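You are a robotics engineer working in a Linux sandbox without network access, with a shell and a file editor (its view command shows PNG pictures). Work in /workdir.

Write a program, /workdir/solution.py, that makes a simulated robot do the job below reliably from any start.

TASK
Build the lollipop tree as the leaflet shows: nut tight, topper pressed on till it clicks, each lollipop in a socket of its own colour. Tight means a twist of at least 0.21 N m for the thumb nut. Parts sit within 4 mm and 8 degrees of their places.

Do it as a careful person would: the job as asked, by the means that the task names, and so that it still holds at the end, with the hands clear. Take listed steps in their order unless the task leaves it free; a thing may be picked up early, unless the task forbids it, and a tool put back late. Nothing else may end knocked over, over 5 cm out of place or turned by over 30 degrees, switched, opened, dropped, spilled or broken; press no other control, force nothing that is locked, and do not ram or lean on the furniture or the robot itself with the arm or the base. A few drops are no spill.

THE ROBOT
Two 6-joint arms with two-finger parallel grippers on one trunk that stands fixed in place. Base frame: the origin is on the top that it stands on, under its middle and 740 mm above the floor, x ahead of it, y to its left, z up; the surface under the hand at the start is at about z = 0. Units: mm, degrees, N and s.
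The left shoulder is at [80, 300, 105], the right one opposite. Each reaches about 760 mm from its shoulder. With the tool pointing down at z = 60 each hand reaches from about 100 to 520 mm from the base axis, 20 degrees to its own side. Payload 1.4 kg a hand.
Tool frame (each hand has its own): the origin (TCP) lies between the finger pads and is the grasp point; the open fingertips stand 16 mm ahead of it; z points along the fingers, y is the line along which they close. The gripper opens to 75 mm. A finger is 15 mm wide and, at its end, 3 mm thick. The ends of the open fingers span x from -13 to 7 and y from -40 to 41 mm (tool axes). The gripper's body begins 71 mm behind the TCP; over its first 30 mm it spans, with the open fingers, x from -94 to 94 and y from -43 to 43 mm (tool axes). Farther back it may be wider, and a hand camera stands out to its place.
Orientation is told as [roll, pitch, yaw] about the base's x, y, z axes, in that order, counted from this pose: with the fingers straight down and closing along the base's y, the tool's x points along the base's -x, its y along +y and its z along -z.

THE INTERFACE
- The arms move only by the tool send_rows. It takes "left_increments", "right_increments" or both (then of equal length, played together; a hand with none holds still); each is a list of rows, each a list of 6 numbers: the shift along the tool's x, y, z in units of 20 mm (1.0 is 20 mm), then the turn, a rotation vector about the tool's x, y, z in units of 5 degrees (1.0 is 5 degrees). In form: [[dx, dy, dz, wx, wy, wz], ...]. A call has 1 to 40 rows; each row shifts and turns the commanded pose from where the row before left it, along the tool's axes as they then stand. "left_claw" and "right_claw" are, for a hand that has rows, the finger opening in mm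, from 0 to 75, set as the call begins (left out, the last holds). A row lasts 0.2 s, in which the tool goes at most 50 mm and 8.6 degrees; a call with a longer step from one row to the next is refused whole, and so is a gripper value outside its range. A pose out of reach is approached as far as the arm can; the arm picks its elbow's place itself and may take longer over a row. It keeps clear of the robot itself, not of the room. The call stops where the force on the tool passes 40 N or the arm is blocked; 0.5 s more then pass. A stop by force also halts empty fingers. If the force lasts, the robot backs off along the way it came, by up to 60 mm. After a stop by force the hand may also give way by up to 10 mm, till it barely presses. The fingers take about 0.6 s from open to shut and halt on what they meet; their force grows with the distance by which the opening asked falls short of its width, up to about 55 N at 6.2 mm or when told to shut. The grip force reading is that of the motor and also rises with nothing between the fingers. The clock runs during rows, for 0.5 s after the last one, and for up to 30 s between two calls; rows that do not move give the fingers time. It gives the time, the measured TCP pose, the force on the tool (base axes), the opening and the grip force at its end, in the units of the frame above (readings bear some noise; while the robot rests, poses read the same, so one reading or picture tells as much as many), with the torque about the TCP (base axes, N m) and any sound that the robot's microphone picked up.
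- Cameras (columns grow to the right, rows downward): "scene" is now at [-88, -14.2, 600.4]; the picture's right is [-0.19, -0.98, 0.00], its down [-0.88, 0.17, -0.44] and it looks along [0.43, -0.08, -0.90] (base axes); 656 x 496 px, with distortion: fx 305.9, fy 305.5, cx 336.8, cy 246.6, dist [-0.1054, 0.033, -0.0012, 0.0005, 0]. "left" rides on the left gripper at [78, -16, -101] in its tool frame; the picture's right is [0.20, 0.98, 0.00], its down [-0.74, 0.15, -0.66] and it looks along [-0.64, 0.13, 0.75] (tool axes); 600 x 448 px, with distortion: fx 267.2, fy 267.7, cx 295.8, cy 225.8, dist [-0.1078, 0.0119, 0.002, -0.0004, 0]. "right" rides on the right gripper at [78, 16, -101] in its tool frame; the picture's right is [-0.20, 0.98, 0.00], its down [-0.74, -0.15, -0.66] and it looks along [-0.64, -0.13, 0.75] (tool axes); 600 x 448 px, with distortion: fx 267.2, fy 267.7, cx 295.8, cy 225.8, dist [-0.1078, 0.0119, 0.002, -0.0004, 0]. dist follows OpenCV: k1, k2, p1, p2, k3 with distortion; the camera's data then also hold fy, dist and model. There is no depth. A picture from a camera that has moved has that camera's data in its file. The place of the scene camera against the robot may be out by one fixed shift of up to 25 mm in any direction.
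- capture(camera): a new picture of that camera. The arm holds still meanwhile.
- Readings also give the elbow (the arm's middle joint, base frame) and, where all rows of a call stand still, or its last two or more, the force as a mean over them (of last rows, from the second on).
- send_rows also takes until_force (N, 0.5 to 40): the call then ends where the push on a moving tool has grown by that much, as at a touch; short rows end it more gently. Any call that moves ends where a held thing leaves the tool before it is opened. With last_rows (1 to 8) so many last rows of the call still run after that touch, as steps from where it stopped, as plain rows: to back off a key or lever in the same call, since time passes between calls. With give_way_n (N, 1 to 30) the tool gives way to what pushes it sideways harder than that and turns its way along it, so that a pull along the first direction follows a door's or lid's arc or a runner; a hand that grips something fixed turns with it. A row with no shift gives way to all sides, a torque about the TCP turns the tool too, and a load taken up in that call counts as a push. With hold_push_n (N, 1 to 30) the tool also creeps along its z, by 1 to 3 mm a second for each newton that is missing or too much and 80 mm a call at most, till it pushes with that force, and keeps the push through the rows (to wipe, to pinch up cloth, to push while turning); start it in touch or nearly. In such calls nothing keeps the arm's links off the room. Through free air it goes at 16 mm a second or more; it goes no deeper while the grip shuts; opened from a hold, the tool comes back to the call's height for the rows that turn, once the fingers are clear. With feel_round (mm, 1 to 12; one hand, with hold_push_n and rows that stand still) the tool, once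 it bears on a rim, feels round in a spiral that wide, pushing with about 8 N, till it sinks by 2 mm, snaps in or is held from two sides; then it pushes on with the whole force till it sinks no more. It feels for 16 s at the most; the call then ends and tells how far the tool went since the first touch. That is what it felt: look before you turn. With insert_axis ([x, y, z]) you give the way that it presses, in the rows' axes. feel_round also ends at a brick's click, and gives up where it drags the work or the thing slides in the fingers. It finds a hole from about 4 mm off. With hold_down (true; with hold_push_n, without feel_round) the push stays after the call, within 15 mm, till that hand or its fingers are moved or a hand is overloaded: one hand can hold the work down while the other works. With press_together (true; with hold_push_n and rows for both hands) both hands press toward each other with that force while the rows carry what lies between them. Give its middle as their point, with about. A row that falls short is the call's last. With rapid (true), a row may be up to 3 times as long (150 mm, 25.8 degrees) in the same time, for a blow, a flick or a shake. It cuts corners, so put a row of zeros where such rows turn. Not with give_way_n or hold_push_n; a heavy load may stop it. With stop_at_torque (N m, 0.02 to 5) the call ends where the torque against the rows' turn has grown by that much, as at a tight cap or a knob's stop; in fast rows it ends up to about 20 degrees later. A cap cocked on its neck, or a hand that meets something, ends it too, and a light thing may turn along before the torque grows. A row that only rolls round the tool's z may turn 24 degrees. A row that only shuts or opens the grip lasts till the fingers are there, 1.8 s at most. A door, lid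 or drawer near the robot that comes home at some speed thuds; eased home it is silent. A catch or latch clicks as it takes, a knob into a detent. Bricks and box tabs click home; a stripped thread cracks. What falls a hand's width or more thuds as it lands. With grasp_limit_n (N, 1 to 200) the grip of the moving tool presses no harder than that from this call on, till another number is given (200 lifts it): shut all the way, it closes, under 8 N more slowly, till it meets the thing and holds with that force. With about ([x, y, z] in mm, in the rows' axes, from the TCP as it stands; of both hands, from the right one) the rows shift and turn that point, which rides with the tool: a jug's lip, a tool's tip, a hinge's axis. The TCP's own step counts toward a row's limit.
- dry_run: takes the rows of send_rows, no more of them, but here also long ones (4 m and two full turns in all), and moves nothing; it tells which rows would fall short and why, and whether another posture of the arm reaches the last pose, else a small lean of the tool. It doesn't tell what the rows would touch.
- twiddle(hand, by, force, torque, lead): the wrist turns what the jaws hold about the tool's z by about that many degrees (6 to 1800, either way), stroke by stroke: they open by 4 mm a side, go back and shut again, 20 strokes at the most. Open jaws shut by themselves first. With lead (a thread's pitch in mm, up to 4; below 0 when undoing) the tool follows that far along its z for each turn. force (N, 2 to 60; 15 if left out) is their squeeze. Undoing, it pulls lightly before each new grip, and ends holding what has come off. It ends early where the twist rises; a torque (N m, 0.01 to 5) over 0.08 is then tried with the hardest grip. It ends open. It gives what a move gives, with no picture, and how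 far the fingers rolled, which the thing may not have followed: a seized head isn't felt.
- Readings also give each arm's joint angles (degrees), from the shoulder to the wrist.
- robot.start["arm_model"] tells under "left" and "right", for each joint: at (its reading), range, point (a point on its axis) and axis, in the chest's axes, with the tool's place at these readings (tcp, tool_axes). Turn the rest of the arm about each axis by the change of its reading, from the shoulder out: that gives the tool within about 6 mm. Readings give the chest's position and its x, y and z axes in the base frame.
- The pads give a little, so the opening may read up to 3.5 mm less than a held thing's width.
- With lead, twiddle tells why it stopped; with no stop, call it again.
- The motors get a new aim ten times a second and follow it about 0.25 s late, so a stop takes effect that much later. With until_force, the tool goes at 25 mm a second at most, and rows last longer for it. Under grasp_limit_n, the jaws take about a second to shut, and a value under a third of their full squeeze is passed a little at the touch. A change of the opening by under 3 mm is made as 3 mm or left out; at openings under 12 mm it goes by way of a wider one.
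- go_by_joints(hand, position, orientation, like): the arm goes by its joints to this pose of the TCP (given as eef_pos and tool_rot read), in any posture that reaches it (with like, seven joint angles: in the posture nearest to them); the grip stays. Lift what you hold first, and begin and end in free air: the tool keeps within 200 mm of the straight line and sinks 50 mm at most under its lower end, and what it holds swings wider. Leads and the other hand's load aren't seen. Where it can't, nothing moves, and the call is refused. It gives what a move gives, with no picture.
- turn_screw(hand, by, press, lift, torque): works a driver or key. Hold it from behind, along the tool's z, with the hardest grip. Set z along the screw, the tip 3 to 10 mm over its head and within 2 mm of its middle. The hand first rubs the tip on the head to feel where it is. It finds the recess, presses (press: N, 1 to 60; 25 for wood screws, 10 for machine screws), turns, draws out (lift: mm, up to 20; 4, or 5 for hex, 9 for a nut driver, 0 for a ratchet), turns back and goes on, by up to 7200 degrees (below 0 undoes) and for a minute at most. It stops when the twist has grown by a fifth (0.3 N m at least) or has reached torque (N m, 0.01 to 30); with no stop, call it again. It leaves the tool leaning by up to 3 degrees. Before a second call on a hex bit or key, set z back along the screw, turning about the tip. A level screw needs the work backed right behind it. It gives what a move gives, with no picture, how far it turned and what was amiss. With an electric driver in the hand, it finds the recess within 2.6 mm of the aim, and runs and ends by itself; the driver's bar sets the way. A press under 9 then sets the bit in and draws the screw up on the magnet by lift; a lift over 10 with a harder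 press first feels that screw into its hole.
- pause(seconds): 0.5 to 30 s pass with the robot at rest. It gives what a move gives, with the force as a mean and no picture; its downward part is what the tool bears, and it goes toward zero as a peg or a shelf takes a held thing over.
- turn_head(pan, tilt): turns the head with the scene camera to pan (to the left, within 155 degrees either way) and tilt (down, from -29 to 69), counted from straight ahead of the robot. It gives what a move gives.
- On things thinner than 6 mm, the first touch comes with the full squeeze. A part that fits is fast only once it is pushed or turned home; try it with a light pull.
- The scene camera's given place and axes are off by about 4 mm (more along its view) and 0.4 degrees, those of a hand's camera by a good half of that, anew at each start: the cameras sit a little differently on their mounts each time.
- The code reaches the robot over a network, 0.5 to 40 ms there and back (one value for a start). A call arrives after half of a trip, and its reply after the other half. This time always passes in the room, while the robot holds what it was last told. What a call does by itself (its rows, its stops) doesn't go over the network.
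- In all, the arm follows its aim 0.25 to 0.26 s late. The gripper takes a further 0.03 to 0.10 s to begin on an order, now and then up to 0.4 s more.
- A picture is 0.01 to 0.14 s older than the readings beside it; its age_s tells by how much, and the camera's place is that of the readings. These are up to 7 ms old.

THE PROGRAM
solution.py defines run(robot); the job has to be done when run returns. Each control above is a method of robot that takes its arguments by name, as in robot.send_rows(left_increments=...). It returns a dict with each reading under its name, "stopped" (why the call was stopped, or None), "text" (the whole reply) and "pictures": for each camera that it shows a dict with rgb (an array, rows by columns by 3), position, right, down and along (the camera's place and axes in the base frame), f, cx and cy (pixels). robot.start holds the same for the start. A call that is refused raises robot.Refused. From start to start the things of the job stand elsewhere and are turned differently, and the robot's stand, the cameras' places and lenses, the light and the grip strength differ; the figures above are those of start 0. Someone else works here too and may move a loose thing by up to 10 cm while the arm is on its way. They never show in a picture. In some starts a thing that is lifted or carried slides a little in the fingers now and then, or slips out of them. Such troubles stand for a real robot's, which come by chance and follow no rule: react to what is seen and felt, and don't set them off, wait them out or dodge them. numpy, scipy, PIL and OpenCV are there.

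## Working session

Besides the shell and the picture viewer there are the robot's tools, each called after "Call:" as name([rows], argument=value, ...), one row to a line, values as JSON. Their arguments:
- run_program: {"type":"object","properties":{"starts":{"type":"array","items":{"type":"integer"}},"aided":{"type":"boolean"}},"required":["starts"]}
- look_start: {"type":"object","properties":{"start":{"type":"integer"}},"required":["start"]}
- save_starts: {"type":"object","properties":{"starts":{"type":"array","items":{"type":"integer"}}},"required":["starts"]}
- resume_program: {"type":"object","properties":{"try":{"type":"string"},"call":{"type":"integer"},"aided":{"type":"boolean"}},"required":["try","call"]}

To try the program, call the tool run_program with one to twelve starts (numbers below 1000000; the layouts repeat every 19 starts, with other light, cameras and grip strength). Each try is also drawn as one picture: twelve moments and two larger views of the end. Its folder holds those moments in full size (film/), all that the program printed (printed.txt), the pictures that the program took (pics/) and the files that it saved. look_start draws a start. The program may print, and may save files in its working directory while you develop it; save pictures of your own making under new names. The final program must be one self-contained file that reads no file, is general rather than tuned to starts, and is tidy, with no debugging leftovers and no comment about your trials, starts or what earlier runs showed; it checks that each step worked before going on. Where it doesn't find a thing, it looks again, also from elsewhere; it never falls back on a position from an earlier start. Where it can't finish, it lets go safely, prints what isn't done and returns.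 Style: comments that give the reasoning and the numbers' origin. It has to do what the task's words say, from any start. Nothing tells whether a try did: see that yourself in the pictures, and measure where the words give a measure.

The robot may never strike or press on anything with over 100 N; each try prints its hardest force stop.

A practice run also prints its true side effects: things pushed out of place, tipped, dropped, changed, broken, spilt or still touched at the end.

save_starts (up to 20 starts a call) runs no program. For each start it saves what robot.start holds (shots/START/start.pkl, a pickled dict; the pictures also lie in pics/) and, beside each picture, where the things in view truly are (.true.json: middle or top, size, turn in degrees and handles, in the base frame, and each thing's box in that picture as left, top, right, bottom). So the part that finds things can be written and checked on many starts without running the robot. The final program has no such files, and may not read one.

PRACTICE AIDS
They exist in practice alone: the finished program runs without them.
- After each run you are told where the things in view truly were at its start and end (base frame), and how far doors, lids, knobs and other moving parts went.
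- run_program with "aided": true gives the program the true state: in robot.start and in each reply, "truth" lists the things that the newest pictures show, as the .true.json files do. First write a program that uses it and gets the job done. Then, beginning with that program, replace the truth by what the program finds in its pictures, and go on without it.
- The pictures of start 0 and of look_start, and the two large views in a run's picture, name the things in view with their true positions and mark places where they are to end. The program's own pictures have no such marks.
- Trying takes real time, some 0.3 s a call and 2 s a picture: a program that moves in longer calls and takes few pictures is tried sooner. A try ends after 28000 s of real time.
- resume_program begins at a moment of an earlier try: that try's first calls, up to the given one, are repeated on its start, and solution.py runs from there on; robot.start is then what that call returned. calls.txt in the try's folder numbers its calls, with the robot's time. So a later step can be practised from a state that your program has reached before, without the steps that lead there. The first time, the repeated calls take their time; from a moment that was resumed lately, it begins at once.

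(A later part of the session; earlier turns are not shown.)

```bash
cd /workdir; cat src/60_fitting.py src/65_finding.py
```

```text
# ----------------------------------------------------------------------------------------------
# Laying a thing's shape over pictures
# ----------------------------------------------------------------------------------------------

# Each colour as a stretch in the plane of log(red / green) and log(green / blue), from its look in
# glare to its look in shade, and half the stretch's width. Lights and cameras shift it by 0.06.
COLOURS = {"red": ((0.65, 0.02), (1.6, 0.3), 0.24), "orange": ((0.68, 0.7), (0.72, 1.6), 0.2),
           "yellow": ((0.15, 0.85), (0.2, 1.9), 0.2), "brass": ((0.26, 0.9), (0.42, 1.7), 0.24),
           "green": ((-0.45, 0.55), (-0.8, 1.05), 0.24), "purple": ((0.25, -0.35), (0.6, -0.9), 0.2),
           "pink": ((0.5, -0.2), (0.85, -0.38), 0.14), "wood": ((0.16, 0.18), (0.34, 0.42), 0.12),
           "white": ((0.0, 0.0), (0.06, 0.1), 0.17), "pine": ((0.26, 0.42), (0.45, 0.65), 0.13)}


def tint(rgb):
    logs = np.log(rgb.astype(np.float32) + 6)  # the 6 keeps the grain of dark pixels from counting as colour
    return logs[..., 0] - logs[..., 1], logs[..., 1] - logs[..., 2]


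def likeness(tints, colour):
    """From 0 to 1, how well tints match a colour."""
    (a, b), (far_a, far_b), width = COLOURS[colour]
    a, b, da, db = tints[0] - a, tints[1] - b, far_a - a, far_b - b
    along = np.clip((a * da + b * db) / (da * da + db * db), 0, 1)
    return np.clip(2 - 1.5 * np.hypot(a - along * da, b - along * db) / width, 0, 1)


def contrast(inside, outside, colour):
    """From 0 to 1, how much two colours look like the two sides of the edge of a thing of this colour."""
    if colour == "steel":  # it has any look but that of the red base behind it
        return contrast(outside, inside, "red")
    own = likeness(tint(inside), colour)
    if colour in ("white", "pine"):  # pale things differ from the table more in brightness than in tint
        channel = 2 if colour == "white" else 1
        return own * np.clip(np.log((inside[..., channel] + 6) / (outside[..., channel] + 6)) / 0.3, 0, 1)
    return np.clip(own - likeness(tint(outside), colour), 0, 1)


def outline(solid, eye, spacing):
    """Points on a solid's outline as seen from the eye, with outward directions; in the thing's frame."""
    middle = solid.pose[:3, 3]
    ahead, distance = unit(middle - eye), norm(middle - eye)
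    across = np.array(square_to(ahead))
    if solid.corners is None:
        n = max(12, int(2 * np.pi * solid.skin / spacing))
        out, lean = ring(1, 0, n)[:, :2] @ across, solid.skin / distance
        return middle + solid.skin * (out * np.sqrt(1 - lean**2) - ahead * lean), out
    rays = solid.corners - eye
    flat = rays @ across.T / np.maximum(rays @ ahead, 1)[:, None] * distance
    hull = cv2.convexHull(flat.astype(np.float32), returnPoints=False)[:, 0]
    hull = np.r_[hull, hull[0]]
    length = np.r_[0, np.cumsum(norm(np.diff(flat[hull], axis=0)))]
    n = int(np.clip(length[-1] / spacing, 12, 70))
    where = np.interp((np.arange(n) + 0.5) / n * length[-1], length, np.arange(len(hull)))
    a, b = solid.corners[hull[where.astype(int)]], solid.corners[hull[where.astype(int) + 1]]
    points = a + (b - a) * (where % 1)[:, None]
    out = unit(np.cross(b - a, points - eye))
    return points, out * np.sign(np.sum(out * (points - middle), 1))[:, None]


def hidden(points, eye, things):
    """For each point, whether one of the things stands between it and the eye."""
    steps = np.r_[1.5:20:2.5, 20:70:5, 70:260:9]
    way = points[:, None] + unit(eye - points)[:, None] * np.minimum(steps, norm(eye - points)[:, None])[..., None]
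    low, high, covered = way.min((0, 1)), way.max((0, 1)), np.zeros(len(points), bool)
    for thing in things:
        a, b = thing.bounds()
        if (a < high).all() and (b > low).all():
            covered |= (thing.distance(way) < -0.2).any(1)
    return covered


class Edges:
    """A thing's outline in one view, and where the picture shows an edge near each point of it."""

    def __init__(self, thing, view, reach, others):
        self.view, eye = view, carry(inverse(thing.pose), [view.eye])[0]
        scale = view.scale(thing.place)
        pieces = [(k, *outline(solid, eye, max(1.5, 2.5 / scale))) for k, solid in enumerate(thing.solids) if solid.colour]
        solid = np.concatenate([np.full(len(points), k) for k, points, _ in pieces])
        points, out = (np.concatenate([piece[k] for piece in pieces]) for k in (1, 2))
        placed, beside = carry(thing.pose, points), carry(thing.pose, points + 0.5 * out)
        shown = view.sees(placed)
        if shown.any():
            shown[shown] = ~hidden(beside[shown], view.eye, [thing, *others])
        self.solid, self.points = solid[shown], points[shown]
        pixels = view.pixels(placed[shown])
        tangent = unit(view.pixels(placed + np.cross(beside - placed, unit(placed - view.eye)))[shown] - pixels)
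        self.normal = tangent[:, ::-1] * [1, -1]
        self.normal *= np.sign(np.sum(self.normal * (view.pixels(beside[shown]) - pixels), 1))[:, None]
        self.pixels, self.strength = pixels, np.zeros(len(pixels))
        if len(pixels):
            self.search(thing, max(1.5, reach * scale), scale)

    def search(self, thing, reach, scale):
        """Colours are read every half pixel across the outline, and compared 2 px to either side."""
        n = int(np.ceil(2 * reach))
        offsets = np.arange(-n - 4, n + 5) / 2
        across = self.pixels[:, None] + self.normal[:, None] * offsets[:, None]
        rgb, free = sample(self.view.rgb, across).astype(np.float32), sample(self.view.free, across, False)
        inside, outside, score = rgb[:, :-8].copy(), rgb[:, 8:], np.zeros((len(rgb), 2 * n + 1))
        for k in np.unique(self.solid):
            solid, mine = thing.solids[k], self.solid == k
            if solid.corners is not None and solid.radius and solid.radius * scale < 2.5:
                inside[mine] = rgb[mine, 2:-6]  # a thin rod is narrower than that
            score[mine] = contrast(inside[mine], outside[mine], solid.colour)
        # The edge lies where the colour changes fastest from the inner one to the outer one.
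        slope = np.sum((rgb[:, 3:-5] - rgb[:, 5:-3]) * unit(inside - outside), -1)
        score *= free[:, :-8] * free[:, 8:]
        best = (score * np.sqrt(np.maximum(slope, 0)) / (1 + (offsets[4:-4] / reach) ** 2 / 2)).argmax(1)
        rows = np.arange(len(rgb))
        way = unit(inside[rows, best] - outside[rows, best])
        near = best[:, None] + np.arange(1, 8)
        drop = np.maximum(-np.diff(np.sum(rgb[rows[:, None], near] * way[:, None], -1)), 0) ** 2 + 1e-6
        found = np.sum(drop * (offsets[near[:, :-1]] + 0.25), 1) / drop.sum(1)
        self.pixels = self.pixels + self.normal * found[:, None]
        self.strength = score[rows, best] * np.clip(slope[rows, best] / 6, 0, 1)

    def misses(self, pose):
        return np.sum((self.view.pixels(carry(pose, self.points)) - self.pixels) * self.normal, 1)


class Fit:
    """The pose at which a thing's outline best meets the edges in some views.

    spread tells how far the present pose may be out: mm along and degrees about the given axes,
    through the thing's origin. share is, for each solid, the part of its visible outline that was
    found, and count the number of outline points that it rests on.
    """

    def __init__(self, thing, views, spread, reaches=(5, 2.5, 1.2), others=(), axes=np.eye(4)):
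        about = shift(thing.place) @ frame(np.zeros(3), axes[:3, 2], axes[:3, 0])
        rest, spread, x = inverse(about) @ thing.pose, np.array(spread, float), np.zeros(6)

        def posed(x):
            return about @ pose_of(x * spread) @ rest

        for reach in reaches:
            edges = [Edges(thing.at(posed(x)), view, reach, others) for view in views]

            def misses(x):
                pose = posed(x)
                return np.concatenate([np.zeros(0)] + [e.misses(pose) for e in edges])

            strength = np.concatenate([np.zeros(0)] + [e.strength for e in edges])
            # Neighbouring points share their errors, so a view counts as 25 of them at the most.
            weight = np.concatenate([np.zeros(0)] + [e.strength * min(1, 5 / np.sqrt(e.strength.sum() + 1)) for e in edges])
            wide = np.concatenate([np.zeros(0)] + [np.full(len(e.points), reach * e.view.scale(thing.place)) for e in edges])
            for narrowing in (0.6, 0.35, 0.2):
                tolerance = np.maximum(0.5, wide * narrowing)
                trust = weight / tolerance / np.sqrt(1 + (misses(x) / tolerance) ** 2)
                x, covariance = least_squares(lambda x: np.r_[trust * misses(x), x], x, 1)
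        self.pose, self.doubt = posed(x), np.sqrt(np.diag(covariance)) * spread
        solid = np.concatenate([np.zeros(0, int)] + [e.solid for e in edges])
        self.count = np.bincount(solid, minlength=len(thing.solids))
        met = (strength > 0.3) & (np.abs(misses(x)) < np.maximum(1.0, 0.6 * wide))
        self.share = np.bincount(solid, met, len(thing.solids)) / np.maximum(self.count, 1)
        self.quality, self.edges = met.sum() / max(len(met), 1), edges


# ----------------------------------------------------------------------------------------------
# Finding things
# ----------------------------------------------------------------------------------------------

CELL = 4.0
# Cells over all that the arms can reach, and somewhat more.
GRID = np.stack(np.meshgrid(np.arange(-200, 900, CELL), np.arange(-1000, 1000, CELL), [0.0], indexing="ij"), -1)[:, :, 0]

# How far a first guess may be out (see Fit), for a thing that rests on the table and for any other.
RESTING, LOOSE = (6, 6, 0.3, 0.2, 0.2, 6), (6, 6, 6, 6, 6, 6)


def table_colour(view):
    """The median colour of the table's wood in a view."""
    rgb = view.rgb[::6, ::6][view.free[::6, ::6] > 0]
    wood = rgb[(likeness(tint(rgb), "wood") > 0.5) & (rgb[:, 0] > 45)]
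    return np.median(wood if len(wood) > 50 else rgb, 0)


def stands_out(rgb, tints, colour, table):
    """From 0 to 1, how much pixels look like this colour rather than like the table."""
    if colour == "white":  # twice the wood's blue in the same light, and a third more in a shadow
        return likeness(tints, colour) * np.clip(np.log((rgb[..., 2] + 6) / (table[2] + 6)) / 0.25 - 1, 0, 1)
    if colour == "pine":  # yellower than the table by 0.2, and lighter
        yellower = np.clip((tints[1] - tint(table)[1]) / 0.1 - 0.4, 0, 1)
        return yellower * (tints[0] > 0.15) * (tints[1] < 0.75) * np.clip(rgb[..., 1] / table[1] * 3 - 2.2, 0, 1)
    return likeness(tints, colour)


def from_above(views, colours, z):
    """For each colour a map of the cells at this height: the share of the views that show it there."""
    points, weights = (GRID + Z * z).astype(np.float32), np.full(GRID.shape[:2], 0.02, np.float32)
    maps = np.zeros((len(colours),) + GRID.shape[:2], np.float32)
    for view in views:
        rays = points - view.eye.astype(np.float32)
        pixels = view.lens.pixels(rays @ view.pose[:3, :3].astype(np.float32))
        shown = sample(view.free, pixels, False) > 0
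        weight = unit(rays[shown])[:, 2] ** 2  # a flat view is easily blocked
        rgb = sample(view.rgb, pixels[shown]).astype(np.float32)
        tints, table = tint(rgb), table_colour(view)
        weights[shown] += weight
        for colour, share in zip(colours, maps):
            share[shown] += weight * stands_out(rgb, tints, colour, table)
    return maps / weights


def stencil(half, radius, yaw=0.0, rim=12.0):
    """A filter that answers 1 to a rounded rectangle with nothing of its colour in a rim round it."""
    n = int((norm(half) + radius + rim) / CELL) + 1
    cells = np.stack(np.meshgrid(*[np.arange(-n, n + 1) * CELL] * 2, [0.0], indexing="ij"), -1)[:, :, 0]
    out = Solid(turn(2, yaw), (*half, 1e4), radius, 0, None).distance(cells)
    inside, round_it = out < 0, (out > CELL) & (out < CELL + rim)
    return (inside / inside.sum() - round_it / round_it.sum()).astype(np.float32)


def best_place(shares, half, radius=0.0, yaws=(0,), rim=12.0, allowed=True):
    """The score and pose at which a map looks most like a rounded rectangle."""
    best = (-1.0, None)
    for yaw in yaws:
        scores = cv2.filter2D(shares, -1, stencil(half, radius, yaw, rim), borderType=cv2.BORDER_CONSTANT) * allowed
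        cell = np.unravel_index(scores.argmax(), scores.shape)
        if scores[cell] > best[0]:
            best = (scores[cell], shift(GRID[cell]) @ turn(2, yaw))
    return best


def nearest_views(views, point, most=6):
    shown = [view for view in views if view.sees(point)]
    return sorted(shown, key=lambda view: -view.scale(point) * np.sqrt(max(unit(view.eye - point)[2], 0)))[:most]


def turn_by_sockets(tier, views):
    """The tier turned about its axis till its sockets' colours match the pictures."""
    yaws = np.arange(-90, 90, 2.0)
    scores = np.zeros(len(yaws))
    for socket, view in product(tier.solids[2:], views):
        middles = carry(tier.pose @ turn(2, yaws), [socket.pose[:3, 3]])[:, 0]
        scores += likeness(tint(view.colours(middles)), socket.colour)
    return tier.at(tier.pose @ turn(2, yaws[ndimage.gaussian_filter1d(scores, 2, mode="wrap").argmax()]))


def sphere_of_directions(n):
    k = np.arange(n) + 0.5
    z = 1 - 2 * k / n
    return heading(k * 137.508) * np.sqrt(1 - z * z)[:, None] + Z * z[:, None]


DIRECTIONS = sphere_of_directions(7000)  # 2.4 degrees apart: 3 mm at a stick's end


def stick_scores(thing, views, directions):
    """How well a white stick (or the topper's stem and foot) shows along each direction from the ball."""
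    last = thing.solids[-1]
    along = np.linspace(26, length_of(thing) - 4, 8)
    scores = np.zeros(len(directions))
    for view in views:
        size = 2 * int((last.radius + 4) * view.scale(thing.place)) + 3
        blue = np.log(view.rgb[..., 2].astype(np.float32) + 6)
        ridge = cv2.morphologyEx(blue, cv2.MORPH_TOPHAT, np.ones((size, size), np.uint8))
        white = np.clip(ridge / 0.5, 0, 1) * likeness(tint(view.rgb), "white") * view.free
        points = thing.place + directions[:, None] * along[:, None]
        # Seen end on, a stick would be no more than the ball's own band or glint.
        clear = norm(np.cross(points - thing.place, unit(thing.place - view.eye))) > thing.solids[0].skin + 2
        scores += (sample(white.astype(np.float32), view.pixels(points)) * clear).mean(1)
        if thing.kind == "lollipop":
            scores += 0.3 * likeness(tint(view.colours(thing.place + 20 * directions)), thing.colour)
    return scores / len(views)


def laid_flat(thing):
    """The pose in which a thing would rest on the table, with its place and heading as they are."""
    if thing.kind not in STALKED:
        return shift(thing.place * [1, 1, 0]) @ turn(2, bearing(thing.pose[:3, 0]))
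    # It lies on the band round its ball, which stands 0.5 mm proud, and on its other end.
    last, height = thing.solids[-1], thing.solids[0].skin + 0.5
    dip = np.degrees(np.arcsin((height - last.radius - last.flare) / length_of(thing)))
    return shift([*thing.place[:2], height]) @ turn(2, bearing(thing.axis)) @ turn(1, 90 + dip)


def rests(thing):
    flat = laid_flat(thing)
    return abs(flat[2, 3] - thing.place[2]) < 4 and angle(flat[:3, 2], thing.axis) < 5


def fit_stalked(thing, views, others):
    """Fits a lollipop or the topper, of which only the ball's place is roughly known."""
    radius = thing.solids[0].skin
    low = thing.place[2] < radius + 7
    alone = Thing("ball", thing.solids[:1], shift([*thing.place[:2], radius + 0.5]) if low else thing.pose)
    fit = Fit(alone, views, (6, 6, 1 if low else 12, 1, 1, 1), (6, 2), others)
    if fit.quality < 0.2:
        return fit
    thing = thing.at(fit.pose)
    tip = thing.place[2] + DIRECTIONS[:, 2] * length_of(thing) - thing.solids[-1].extent[0] * (thing.place[2] < 40)
    directions, tip = DIRECTIONS[(tip > -4) & (tip < 50)], tip[(tip > -4) & (tip < 50)]
    axis = directions[(stick_scores(thing, views, directions) + 0.05 * (tip < 3)).argmax()]
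    # The white band halves the ball, and the half that was found may be either.
    fits = [refit(thing.at(frame(thing.place + axis * along * radius, axis, square_to(axis)[0])), views, others, (3.5, 1.5))
            for along in (0, -0.7, 0.7)]
    return max(fits, key=lambda fit: belief(thing, fit))


def refit(thing, views, others, reaches=(5, 2.5, 1.2)):
    """Fits a thing from near its pose, held to the table if it rests on that."""
    if not rests(thing):
        fit = Fit(thing, views, (4, 4, 2, 3, 3, 5), reaches, others)
        if not rests(thing.at(fit.pose)):
            return fit
        thing = thing.at(fit.pose)
    return Fit(thing.at(laid_flat(thing)), views, RESTING, reaches, others)


def belief(thing, fit):
    """From 0 to 1. A ball alone doesn't make a lollipop, nor a white disc a tier."""
    if fit.count.sum() < 12:
        return 0.0
    if thing.kind in STALKED:
        # The white band takes a fifth of the ball's outline.
        return np.sqrt(min(1, fit.share[0] / 0.8) * fit.share[-1]) if len(fit.share) > 1 else 0.0
    if "tier" in thing.kind:
        return np.average(fit.share[2:], weights=fit.count[2:] + 1e-3)
    return fit.quality


def find_large(thing, views, known, allowed):
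    """Looks for the base, a tier, a rack or the leaflet; gives it posed, or None."""
    solid = next(solid for solid in thing.solids if solid.colour)
    for other in known:
        if other.kind in ("base", "large tier", "small tier", "rack"):
            allowed = allowed & (norm((GRID - other.place)[..., :2]) > 70)
    if thing.kind == "leaflet":
        # Its front edge is the line where white begins; further back its image spreads out.
        white = from_above(views, ["white"], 0)[0]
        rising = np.maximum(white - np.roll(ndimage.maximum_filter1d(white, 3, axis=0), 4, axis=0), 0)
        score, pose = best_place(rising, (6, solid.half[1]), yaws=range(-20, 21, 2), allowed=allowed)
        pose = pose @ shift((-5, 0, 0))
    else:
        shares = from_above(views, [thing.colour], 2 * solid.half[2])[0]
        yaws = range(0, 180, 6) if thing.kind == "rack" else [0]
        score, pose = best_place(shares, solid.half[:2], solid.radius, yaws, allowed=allowed)
    if score < 0.2:
        return None
    thing, views = thing.at(pose), nearest_views(views, pose[:3, 3] + 10 * Z, 8)
    if "tier" in thing.kind:
        thing = turn_by_sockets(thing, views)
    fit = refit(thing, views, known, (8, 4, 2))
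    if belief(thing, fit) > 0.3:
        return thing.at(fit.pose)
    return thing if score > 0.3 else None  # before the cameras are calibrated, only the map agrees


def find_small(wanted, views, known, allowed, heights=(13, 38, 60, 84)):
    """Looks for lollipops, sleeves, the nut and the topper; gives those found, the surest first.

    The heights are those of a head that lies, leans on a rack, or stands in one.
    """
    colours = sorted({"yellow" if thing.colour == "brass" else thing.colour for thing in wanted})
    leads = []
    for z in heights:
        for colour, shares in zip(colours, from_above(views, colours, z)):
            scores = cv2.filter2D(shares, -1, stencil((0, 0), 18 if colour == "pink" else 12.5, rim=8)) * allowed
            peaks = (scores > 0.22) & (scores == ndimage.maximum_filter(scores, 5))
            leads += [(score, colour, point + Z * z) for score, point in zip(scores[peaks], GRID[peaks])]
    found = []
    for score, colour, point in sorted(leads, key=lambda lead: -lead[0] - 0.15 * (lead[2][2] < 20)):
        others, near = known + [thing for _, thing in found], nearest_views(views, point)
        # Colour that known things of that colour account for is no lead.
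        alike = [Thing("", solids, thing.pose) for thing in others
                 for solids in [[s for s in thing.solids if s.colour == colour or s.colour == "brass" == thing.colour]] if solids]
        rays = [point + unit(point - view.eye) * np.arange(-110, 111, 5.0)[:, None] for view in near]
        if not near or np.mean([any(thing.distance(ray).min() < 4 for thing in alike) for ray in rays]) > 0.6:
            continue
        guesses = []
        for thing in {t.name: t for t in wanted if t.colour == colour or (t.colour, colour) == ("brass", "yellow")}.values():
            if thing.kind in STALKED:
                fits = [fit_stalked(thing.at(shift(point)), near, others)]
            else:
                fits = [refit(thing.at(shift(point * [1, 1, 0])), near, others, (8, 3, 1.2))] if point[2] < 40 else []
            guesses += [(belief(thing, fit), thing.at(fit.pose)) for fit in fits]
        guesses = [guess for guess in guesses if guess[0] > 0.45 and all(
            other.distance(middle_of(guess[1])) > 3 for other in others if other.kind != "rack")]
        if guesses:
            found.append(max(guesses, key=lambda guess: guess[0]))
    return sorted(found, key=lambda guess: -guess[0])
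```

```bash
cd /workdir; cat src/68_calibration.py src/70_workplace.py
```

```text
# ----------------------------------------------------------------------------------------------
# Finding the robot's own errors
# ----------------------------------------------------------------------------------------------

def ray_misses(first, second, a, b):
    """For rays a and b from the camera poses first and second, two angles: by which they fail to
    meet, and by which they fail to meet on the table."""
    a, b = np.einsum("...ij,...j->...i", first[..., :3, :3], a), np.einsum("...ij,...j->...i", second[..., :3, :3], b)
    apart, normal = first[..., :3, 3] - second[..., :3, 3], np.cross(a, b)
    skew = np.sum(normal * apart, 1) / np.hypot(norm(np.cross(a, apart)), norm(np.cross(b, apart)))
    grounded = unit(apart - a * first[..., 2, 3:] / np.minimum(a[:, 2:], -0.05))
    return skew, np.sum(np.cross(b, grounded) * unit(normal), 1) / 2


def common_features(views):
    """Spots of wood grain and print that two views share: rows of both views' numbers, a weight and two rays."""
    sift, found = cv2.SIFT_create(900, contrastThreshold=0.012, enable_precise_upscale=True), []
    for view in views:
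        spots, looks = sift.detectAndCompute(cv2.cvtColor(view.rgb, cv2.COLOR_RGB2GRAY), view.free)
        if len(spots) < 2:
            raise Trouble("a camera shows nothing")
        found.append((view.lens.rays([spot.pt for spot in spots]), np.sqrt(looks / looks.sum(1, keepdims=True))))
    rows = []
    for i, j in combinations(range(len(views)), 2):
        unlike = 1 - found[i][1] @ found[j][1].T
        best = unlike.argmin(1)
        two_best = np.partition(unlike, 1, axis=1)
        a, b = found[i][0], found[j][0][best]
        # A match has to stand out from the next best, and agree with the readings within 7 degrees.
        good = (two_best[:, 0] < 0.6 * two_best[:, 1]) & (np.abs(ray_misses(views[i].pose, views[j].pose, a, b)[0]) < 0.12)
        a, b = a[good], b[good]
        if len(a) < 12:
            continue
        _, fitting = cv2.findEssentialMat(a[:, :2] / a[:, 2:], b[:, :2] / b[:, 2:], np.eye(3), cv2.RANSAC, 0.99, 0.004, 60)
        n = 0 if fitting is None else np.count_nonzero(fitting)
        if n >= 12:  # no pair of views counts for more than 25 spots: they share its cameras' errors
            keep = np.flatnonzero(fitting)[::1 + n // 60]
            rows.append(np.c_[np.tile([i, j, min(1, np.sqrt(25 / len(keep)))], (len(a), 1)), a, b][keep])
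    if not rows:
        raise Trouble("the pictures have nothing in common")
    return np.concatenate(rows)


class Calibration:
    """The errors of both arms and of the three cameras, as a set of views tells them."""

    # How large they may be, by the robot's description. For each arm: the joints' zeros (degrees),
    # its camera's place (mm) and turn (degrees), its foot's place and lean; then the head's camera.
    SPREAD = np.array(([2.5] * 6 + [2.5] * 3 + [0.3] * 3 + [8, 8, 3, 0.3, 0.6]) * 2 + [15] * 3 + [0.4] * 3)

    def __init__(self, arms, head, views):
        self.arms, self.head, self.views = arms, head, list(views)
        self.x, self.features = np.zeros(len(self.SPREAD)), common_features(views)

    def cameras(self, x):
        """The poses of all views under these errors, which the arms and the head keep."""
        errors, given = x * self.SPREAD, np.array([view.given for view in self.views])
        self.head.mount = errors[-6:]
        poses = mounted(given, self.head.mount)
        for arm, own in zip(self.arms, np.split(errors[:-6], 2)):
            arm.correct(own)
            mine = [view.owner is arm for view in self.views]
            q = np.array([view.q for view in self.views if view.owner is arm])
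            poses[mine] = arm.stand @ forward(q + arm.zeros, arm.side) @ mounted(given[mine], arm.mount)
        return poses

    def spot_misses(self, cameras):
        """Two rays to one spot have to meet, and those to wood grain have to meet at z = 0 (px)."""
        first, second = cameras[self.features[:, :2].T.astype(int)]
        misses = ray_misses(first, second, self.features[:, 3:6], self.features[:, 6:])
        return np.concatenate(misses) * self.views[0].lens.focus[0]

    def spot_weights(self, tolerance):
        skew, height = np.split(self.spot_misses(self.cameras(self.x)) / tolerance, 2)
        trust = self.features[:, 2] / np.sqrt(1 + skew**2) / tolerance
        return np.r_[trust, trust / (1 + height**2) * (tolerance < 3)]

    def apply(self):
        self.cameras(self.x)
        for arm in self.arms:
            arm.doubt = 0.0
        for view in self.views:
            view.correct()

    def by_spots(self):
        """A first answer, which needs no knowledge of the things; tells how far rays still miss (px)."""
        for tolerance in (20, 10, 5, 2.5, 1.5, 1, 1, 0.7, 0.7):  # px; false matches fade out as it shrinks
            weights = self.spot_weights(tolerance)
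            self.x, _ = least_squares(lambda x: np.r_[weights * self.spot_misses(self.cameras(x)), x], self.x, 1)
        self.apply()
        return np.median(np.abs(self.spot_misses(self.cameras(self.x))[:len(self.features)]))

    def by_things(self, things, reaches):
        """Moves the errors and the things together till all outlines meet; tells how far they miss (px)."""
        n = len(self.x)
        for reach in reaches:
            seen = [(k, i, Edges(thing, view, reach, ())) for k, thing in enumerate(things)
                    for i, view in enumerate(self.views) if view.sees(thing.place) and view.scale(thing.place) > 0.38]
            rows = np.concatenate([
                np.c_[np.tile([k, i, reach * e.view.scale(things[k].place)], (len(e.points), 1)),
                      e.strength * min(1, 4 / np.sqrt(e.strength.sum())), e.points, e.pixels, e.normal][e.strength > 0.2]
                for k, i, e in seen if e.strength.sum() > 5])
            which, where = rows[:, :2].T.astype(int)
            wide, weight, points, pixels, normals = rows[:, 2], rows[:, 3], rows[:, 4:7], rows[:, 7:9], rows[:, 9:]
            lenses = {view.owner: view.lens for view in self.views}
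            shown_by = [np.array([view.owner is owner for view in self.views])[where] for owner in lenses]
            free = np.array([(30, 30, 0.1, 0.1, 0.1, 30) if rests(thing) else [30] * 6 for thing in things])
            starts = [laid_flat(thing) if rests(thing) else thing.pose for thing in things]

            def posed(y):
                return np.array([mounted_about(pose, step) for pose, step in zip(starts, y * free)])

            def misses(cameras, poses):
                local, found = carry((inverse(cameras)[:, None] @ poses)[where, which], points[:, None])[:, 0], pixels.copy()
                for lens, mine in zip(lenses.values(), shown_by):
                    found[mine] = lens.pixels(local[mine])
                return np.r_[np.sum((found - pixels) * normals, 1), self.spot_misses(cameras)]

            y = np.zeros((len(things), 6))
            for narrowing in (0.6, 0.3):
                cameras, poses, tolerance = self.cameras(self.x), posed(y), np.maximum(0.5, wide * narrowing)
                r = misses(cameras, poses)
                trust = np.r_[weight / np.hypot(tolerance, r[:len(rows)]), self.spot_weights(max(0.7, reach / 3))]
                J = np.zeros((len(r), n + y.size), np.float32)
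                for j in range(n):
                    J[:, j] = (misses(self.cameras(self.x + 1e-3 * np.eye(n)[j]), poses) - r) / 1e-3 * trust
                for j in range(6):  # a point hangs on one thing alone, so all things can be nudged at once
                    slope = (misses(cameras, posed(y + 1e-4 * np.eye(6)[j])) - r) / 1e-4 * trust
                    J[np.arange(len(rows)), n + 6 * which + j] = slope[:len(rows)]
                J = csr_matrix(J).astype(float)
                change = np.linalg.solve((J.T @ J).toarray() + np.eye(n + y.size), J.T @ (trust * r) + np.r_[self.x, y.ravel()])
                self.x, y = self.x - change[:n], y - change[n:].reshape(-1, 6)
            for thing, pose in zip(things, posed(y)):
                thing.pose = pose
            self.apply()
        return np.median(np.abs(misses(self.cameras(self.x), posed(y))[:len(rows)]))


# ----------------------------------------------------------------------------------------------
# The workplace
# ----------------------------------------------------------------------------------------------

TABLE_HALF = np.array([417, 620])
PARKED = np.array([0, -25, 75, 65, 0, 0.0])  # folded back, with the hand half a metre up


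def kit():
    """The loose parts that the leaflet lists."""
    colours = ("red", "yellow") * 4 + ("green", "purple", "orange") * 2
    return [tier("large tier"), tier("small tier"), sleeve("short sleeve"), sleeve("long sleeve"), nut(), topper(),
            *map(lollipop, colours)]


def slab(height):
    return Thing("slab", [block(np.eye(4), (4000, 4000, 2 * height))], np.eye(4))


class Workplace:
    """What is known of the table and of all that is on it."""

    def __init__(self, robot):
        self.arms = [Arm(robot, name) for name in ("left", "right")]
        self.head, self.rng = Head(robot), np.random.default_rng(0)
        self.room, self.things = [], []  # what can't move; what lies loose
        self.tree = []  # the base and the parts that are on it

    def known(self, without=()):
        return [thing for thing in self.room + self.things + self.tree if thing not in without]

    def space(self, arm, more=()):
        """An arm's room as things stand, with its load and the other arm."""
        others = [other.as_thing() for other in self.arms if other is not arm]
        return Space(arm, self.known() + list(more) + others, load=arm.load)

    def travel(self, arm, q):
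        """Takes an arm to a posture, over the height of any lying thing that may have been moved."""
        ends = arm.balls(np.array([arm.q, q]), Space(arm, [], load=arm.load).hand)
        lowest = (ends[0][..., 2] - ends[1]).min()
        self.space(arm, [slab(min(35, lowest - 2))] if lowest > 5 else []).go(q)

    def park(self, but=None):
        for arm in self.arms:
            if arm is not but and np.abs(arm.q - PARKED).max() > 5:
                self.travel(arm, PARKED)

    def on_table(self, points, margin=0):
        """Whether points lie on the table, and not under or behind the leaflet."""
        inside = (np.abs(carry(inverse(self.table), points)[..., :2]) < TABLE_HALF - margin).all(-1)
        for thing in self.things:
            if thing.kind == "leaflet":
                local = carry(inverse(thing.pose), points)
                inside &= (local[..., 0] < -8 - margin) | (np.abs(local[..., 1]) > thing.solids[0].half[1] + margin)
        return inside

    def find_furniture(self, views, margin):
        """The table with the walls at its far and left edges, the base and the leaflet."""
        self.things, self.tree = [], [find_large(base(), views, [], norm(GRID - 300 * X) < 400)]
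        if not self.tree[0]:
            raise Trouble("the base isn't in sight")
        # The base stands near the table's middle; that tells this table from its neighbour.
        _, self.table = best_place(from_above(views, ["wood"], 0)[0], TABLE_HALF, yaws=range(-4, 5), rim=40,
                                   allowed=norm(GRID - self.tree[0].place) < 50)
        walls = [block(shift((TABLE_HALF[0] + 500 - margin, 0, 0)), (1000, 4000, 4000)),
                 block(shift((0, TABLE_HALF[1] + 500 - margin, 0)), (4000, 1000, 4000)),
                 block(shift((0, -TABLE_HALF[1] - 650 + margin, 0)), (4000, 1000, 700))]  # the next table's things
        self.room = trunk([arm.foot for arm in self.arms], 12) + [Thing("wall", [wall], self.table) for wall in walls]
        found = find_large(leaflet(), views, self.room, self.on_table(GRID) & (GRID[..., 0] > self.tree[0].place[0] + 80))
        if not found:
            raise Trouble("the leaflet isn't in sight")
        self.things.append(found)

    def missing(self):
        """The parts of the kit whose place isn't known."""
        parts = kit()
        for thing in self.things + self.tree + [arm.load for arm in self.arms if arm.load]:
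            parts = [part for part in parts if part is not next((p for p in parts if p.name == thing.name), None)]
        return parts

    def find_parts(self, views, allowed=True):
        """Adds those of the missing things that these views show."""
        allowed = allowed & self.on_table(GRID)
        racks = [thing for thing in map(rack, (192, 144)) if all(thing.name != other.name for other in self.things)]
        for thing in [part for part in self.missing() if "tier" in part.kind] + racks:
            found = find_large(thing, views, self.known(), allowed)
            self.things += [found] if found else []
        small = [part for part in self.missing() if "tier" not in part.kind]
        for _, thing in find_small(small, views, self.known(), allowed) if small else []:
            if any(part.name == thing.name for part in self.missing()):
                self.things.append(thing)

    def overview(self, arm, most, more):
        """Hand camera views of an arm's side of the table, from postures that differ in every joint."""
        views, cells = [snap(arm)], GRID[::10, ::10] + 10 * Z
        cells = cells[self.on_table(cells) & (cells[..., 0] > 0)]
        q = self.rng.uniform([-110, -30, 40, 30, -45, -110], [110, 60, 130, 82, 45, 110], (12000, 6))
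        cameras = arm.tool(q) @ views[0].mount
        good = np.flatnonzero((spare(q) > 5) & (cameras[:, 2, 2] < -0.65) & (cameras[:, 2, 3] < 400))
        good = good[self.space(arm, more).gap(q[good]) > 15][:700]
        q, cameras = q[good], cameras[good]
        local = carry(inverse(cameras), cells)
        # A cell counts where it is in the picture, near enough and seen from more than 36 degrees up.
        shown = (sample(views[0].free, views[0].lens.pixels(local), False) * np.clip((650 - norm(local)) / 250, 0, 1)
                 * (norm(local) < 1.7 * cameras[:, 2, 3:]))
        own_side, count, chosen = 1 / (1 + np.exp(-arm.side * cells[:, 1] / 80)), np.zeros(len(cells)), []
        while len(chosen) < min(most, len(q)):
            gain = shown @ (own_side * (0.6**count + 0.02)) + 1e-6
            if chosen:
                gain *= np.minimum(1, norm((q[:, None] - q[chosen]) / [75, 45, 45, 38, 45, 105]).min(1))
            chosen.append(gain.argmax())
            count += shown[chosen[-1]]
        while chosen:
            k = chosen.pop(np.argmin(norm(q[chosen] - arm.q)))
            try:
                self.space(arm, more).go(q[k])
                views.append(snap(arm))
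            except Trouble:
                continue
        self.space(arm, more).go(PARKED)
        return views

    def viewpoints(self, arm, point, distances, elevations):
        """Postures from which an arm's camera has a clear view of a point, with the camera's place at each."""
        n, view = 6000, arm.last_view
        up = np.radians(self.rng.uniform(*elevations, n))[:, None]
        ahead = heading(self.rng.uniform(0, 360, n)) * np.cos(up) - Z * np.sin(up)
        eyes = point - ahead * self.rng.uniform(*distances, (n, 1))
        cameras = frame(eyes, ahead + self.rng.normal(size=(n, 3)) * 0.3, self.rng.normal(size=(n, 3)))
        q = arm.joints(cameras @ inverse(view.mount))
        free = cv2.erode(unhidden(view.lens, view.mount, arm.opening, 3), np.ones((41, 41)), borderValue=0)
        good = (spare(q) > 4) & (sample(free, view.lens.pixels(carry(inverse(cameras), [point])[:, 0]), False) > 0)
        q, eyes = q[good][:300], eyes[good][:300]
        clear = self.space(arm, [slab(35)]).gap(q) > 14
        return q[clear], eyes[clear]

    def look_at(self, point, n, distances=(150, 220), elevations=(35, 85), arms=None):
        """Up to n close views of a point from each arm that can get them, from different sides."""
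        views = []
        for arm in arms or self.arms:
            self.park(but=arm)
            q, eyes = self.viewpoints(arm, point, distances, elevations)
            for _ in range(min(n, len(q))):
                apart = np.min([angle(eyes - point, view.eye - point) for view in views] + [np.full(len(q), 50)], 0)
                try:
                    self.travel(arm, q[(apart - norm((q - arm.q) * LEVERS) / 60).argmax()])
                    views.append(snap(arm))
                except Trouble:
                    continue
        return views

    def survey(self):
        """Looks over the table, calibrates the arms and cameras by what they see, and finds all things."""
        for arm in self.arms:  # straight up and back from where they wait, which is clear of everything
            arm.sweep([arm.q - [0, 25, 0, 0, 0, 0], np.r_[arm.q[0], PARKED[1:]]])
        views = [self.head.look(pan) for pan in (40, -40, 0)]
        # The head's camera may be out by 25 mm. Till the things are known, the arms keep above a
        # lollipop that stands in its rack, and wide of the post and the leaflet.
        self.find_furniture(views, 25)
        unknown = [slab(100), Thing("post", [rod(0 * Z, 160 * Z, 50)], self.tree[0].pose),
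                   Thing("leaflet", [block(turn(1, 22) @ shift((80, 0, 160)), (210, 490, 330))], self.things[0].pose)]
        for arm in self.arms:
            views += self.overview(arm, 12, unknown)
        self.calibration = Calibration(self.arms, self.head, views)
        self.calibration.by_spots()
        for reaches in ((8, 5, 3, 2), (3, 1.5)):
            self.find_furniture(views, 5)
            self.find_parts(views)
            miss = self.calibration.by_things([t for t in self.tree + self.things if t.kind not in ("leaflet", "rack")], reaches)
        if miss > 1:
            raise Trouble("the cameras' pictures don't agree with one another")

    def gone(self, thing, views):
        """Whether these views have a clear sight of a thing's place, and it isn't there."""
        views = [view for view in nearest_views(views, middle_of(thing), 4) if view.scale(thing.place) > 0.45]
        fit = refit(thing, views, self.known([thing]), (4, 2))
        return fit.count.sum() >= 25 and belief(thing, fit) < 0.2

    def update(self, views):
        """Takes things that have gone off the map, and enters those that the views show."""
        self.things = [thing for thing in self.things if thing.kind == "leaflet" or not self.gone(thing, views)]
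        self.find_parts(views, np.any([view.sees(GRID) for view in views], 0))

    def search(self, near=None):
        """Looks for the missing things: round a point, and if that doesn't do, over the whole table."""
        if near is not None:
            views = []
            for arm in sorted(self.arms, key=lambda arm: norm(arm.foot - near)):
                views += self.look_at(near, 3, (240, 330), (50, 85), [arm]) if len(views) < 3 else []
            if views:
                self.update(views)
        if self.missing():
            self.park()
            views = [self.head.look(pan) for pan in (40, -40, 0)]
            for arm in self.arms:
                views += self.overview(arm, 7, [slab(100)])
            self.update(views)
```

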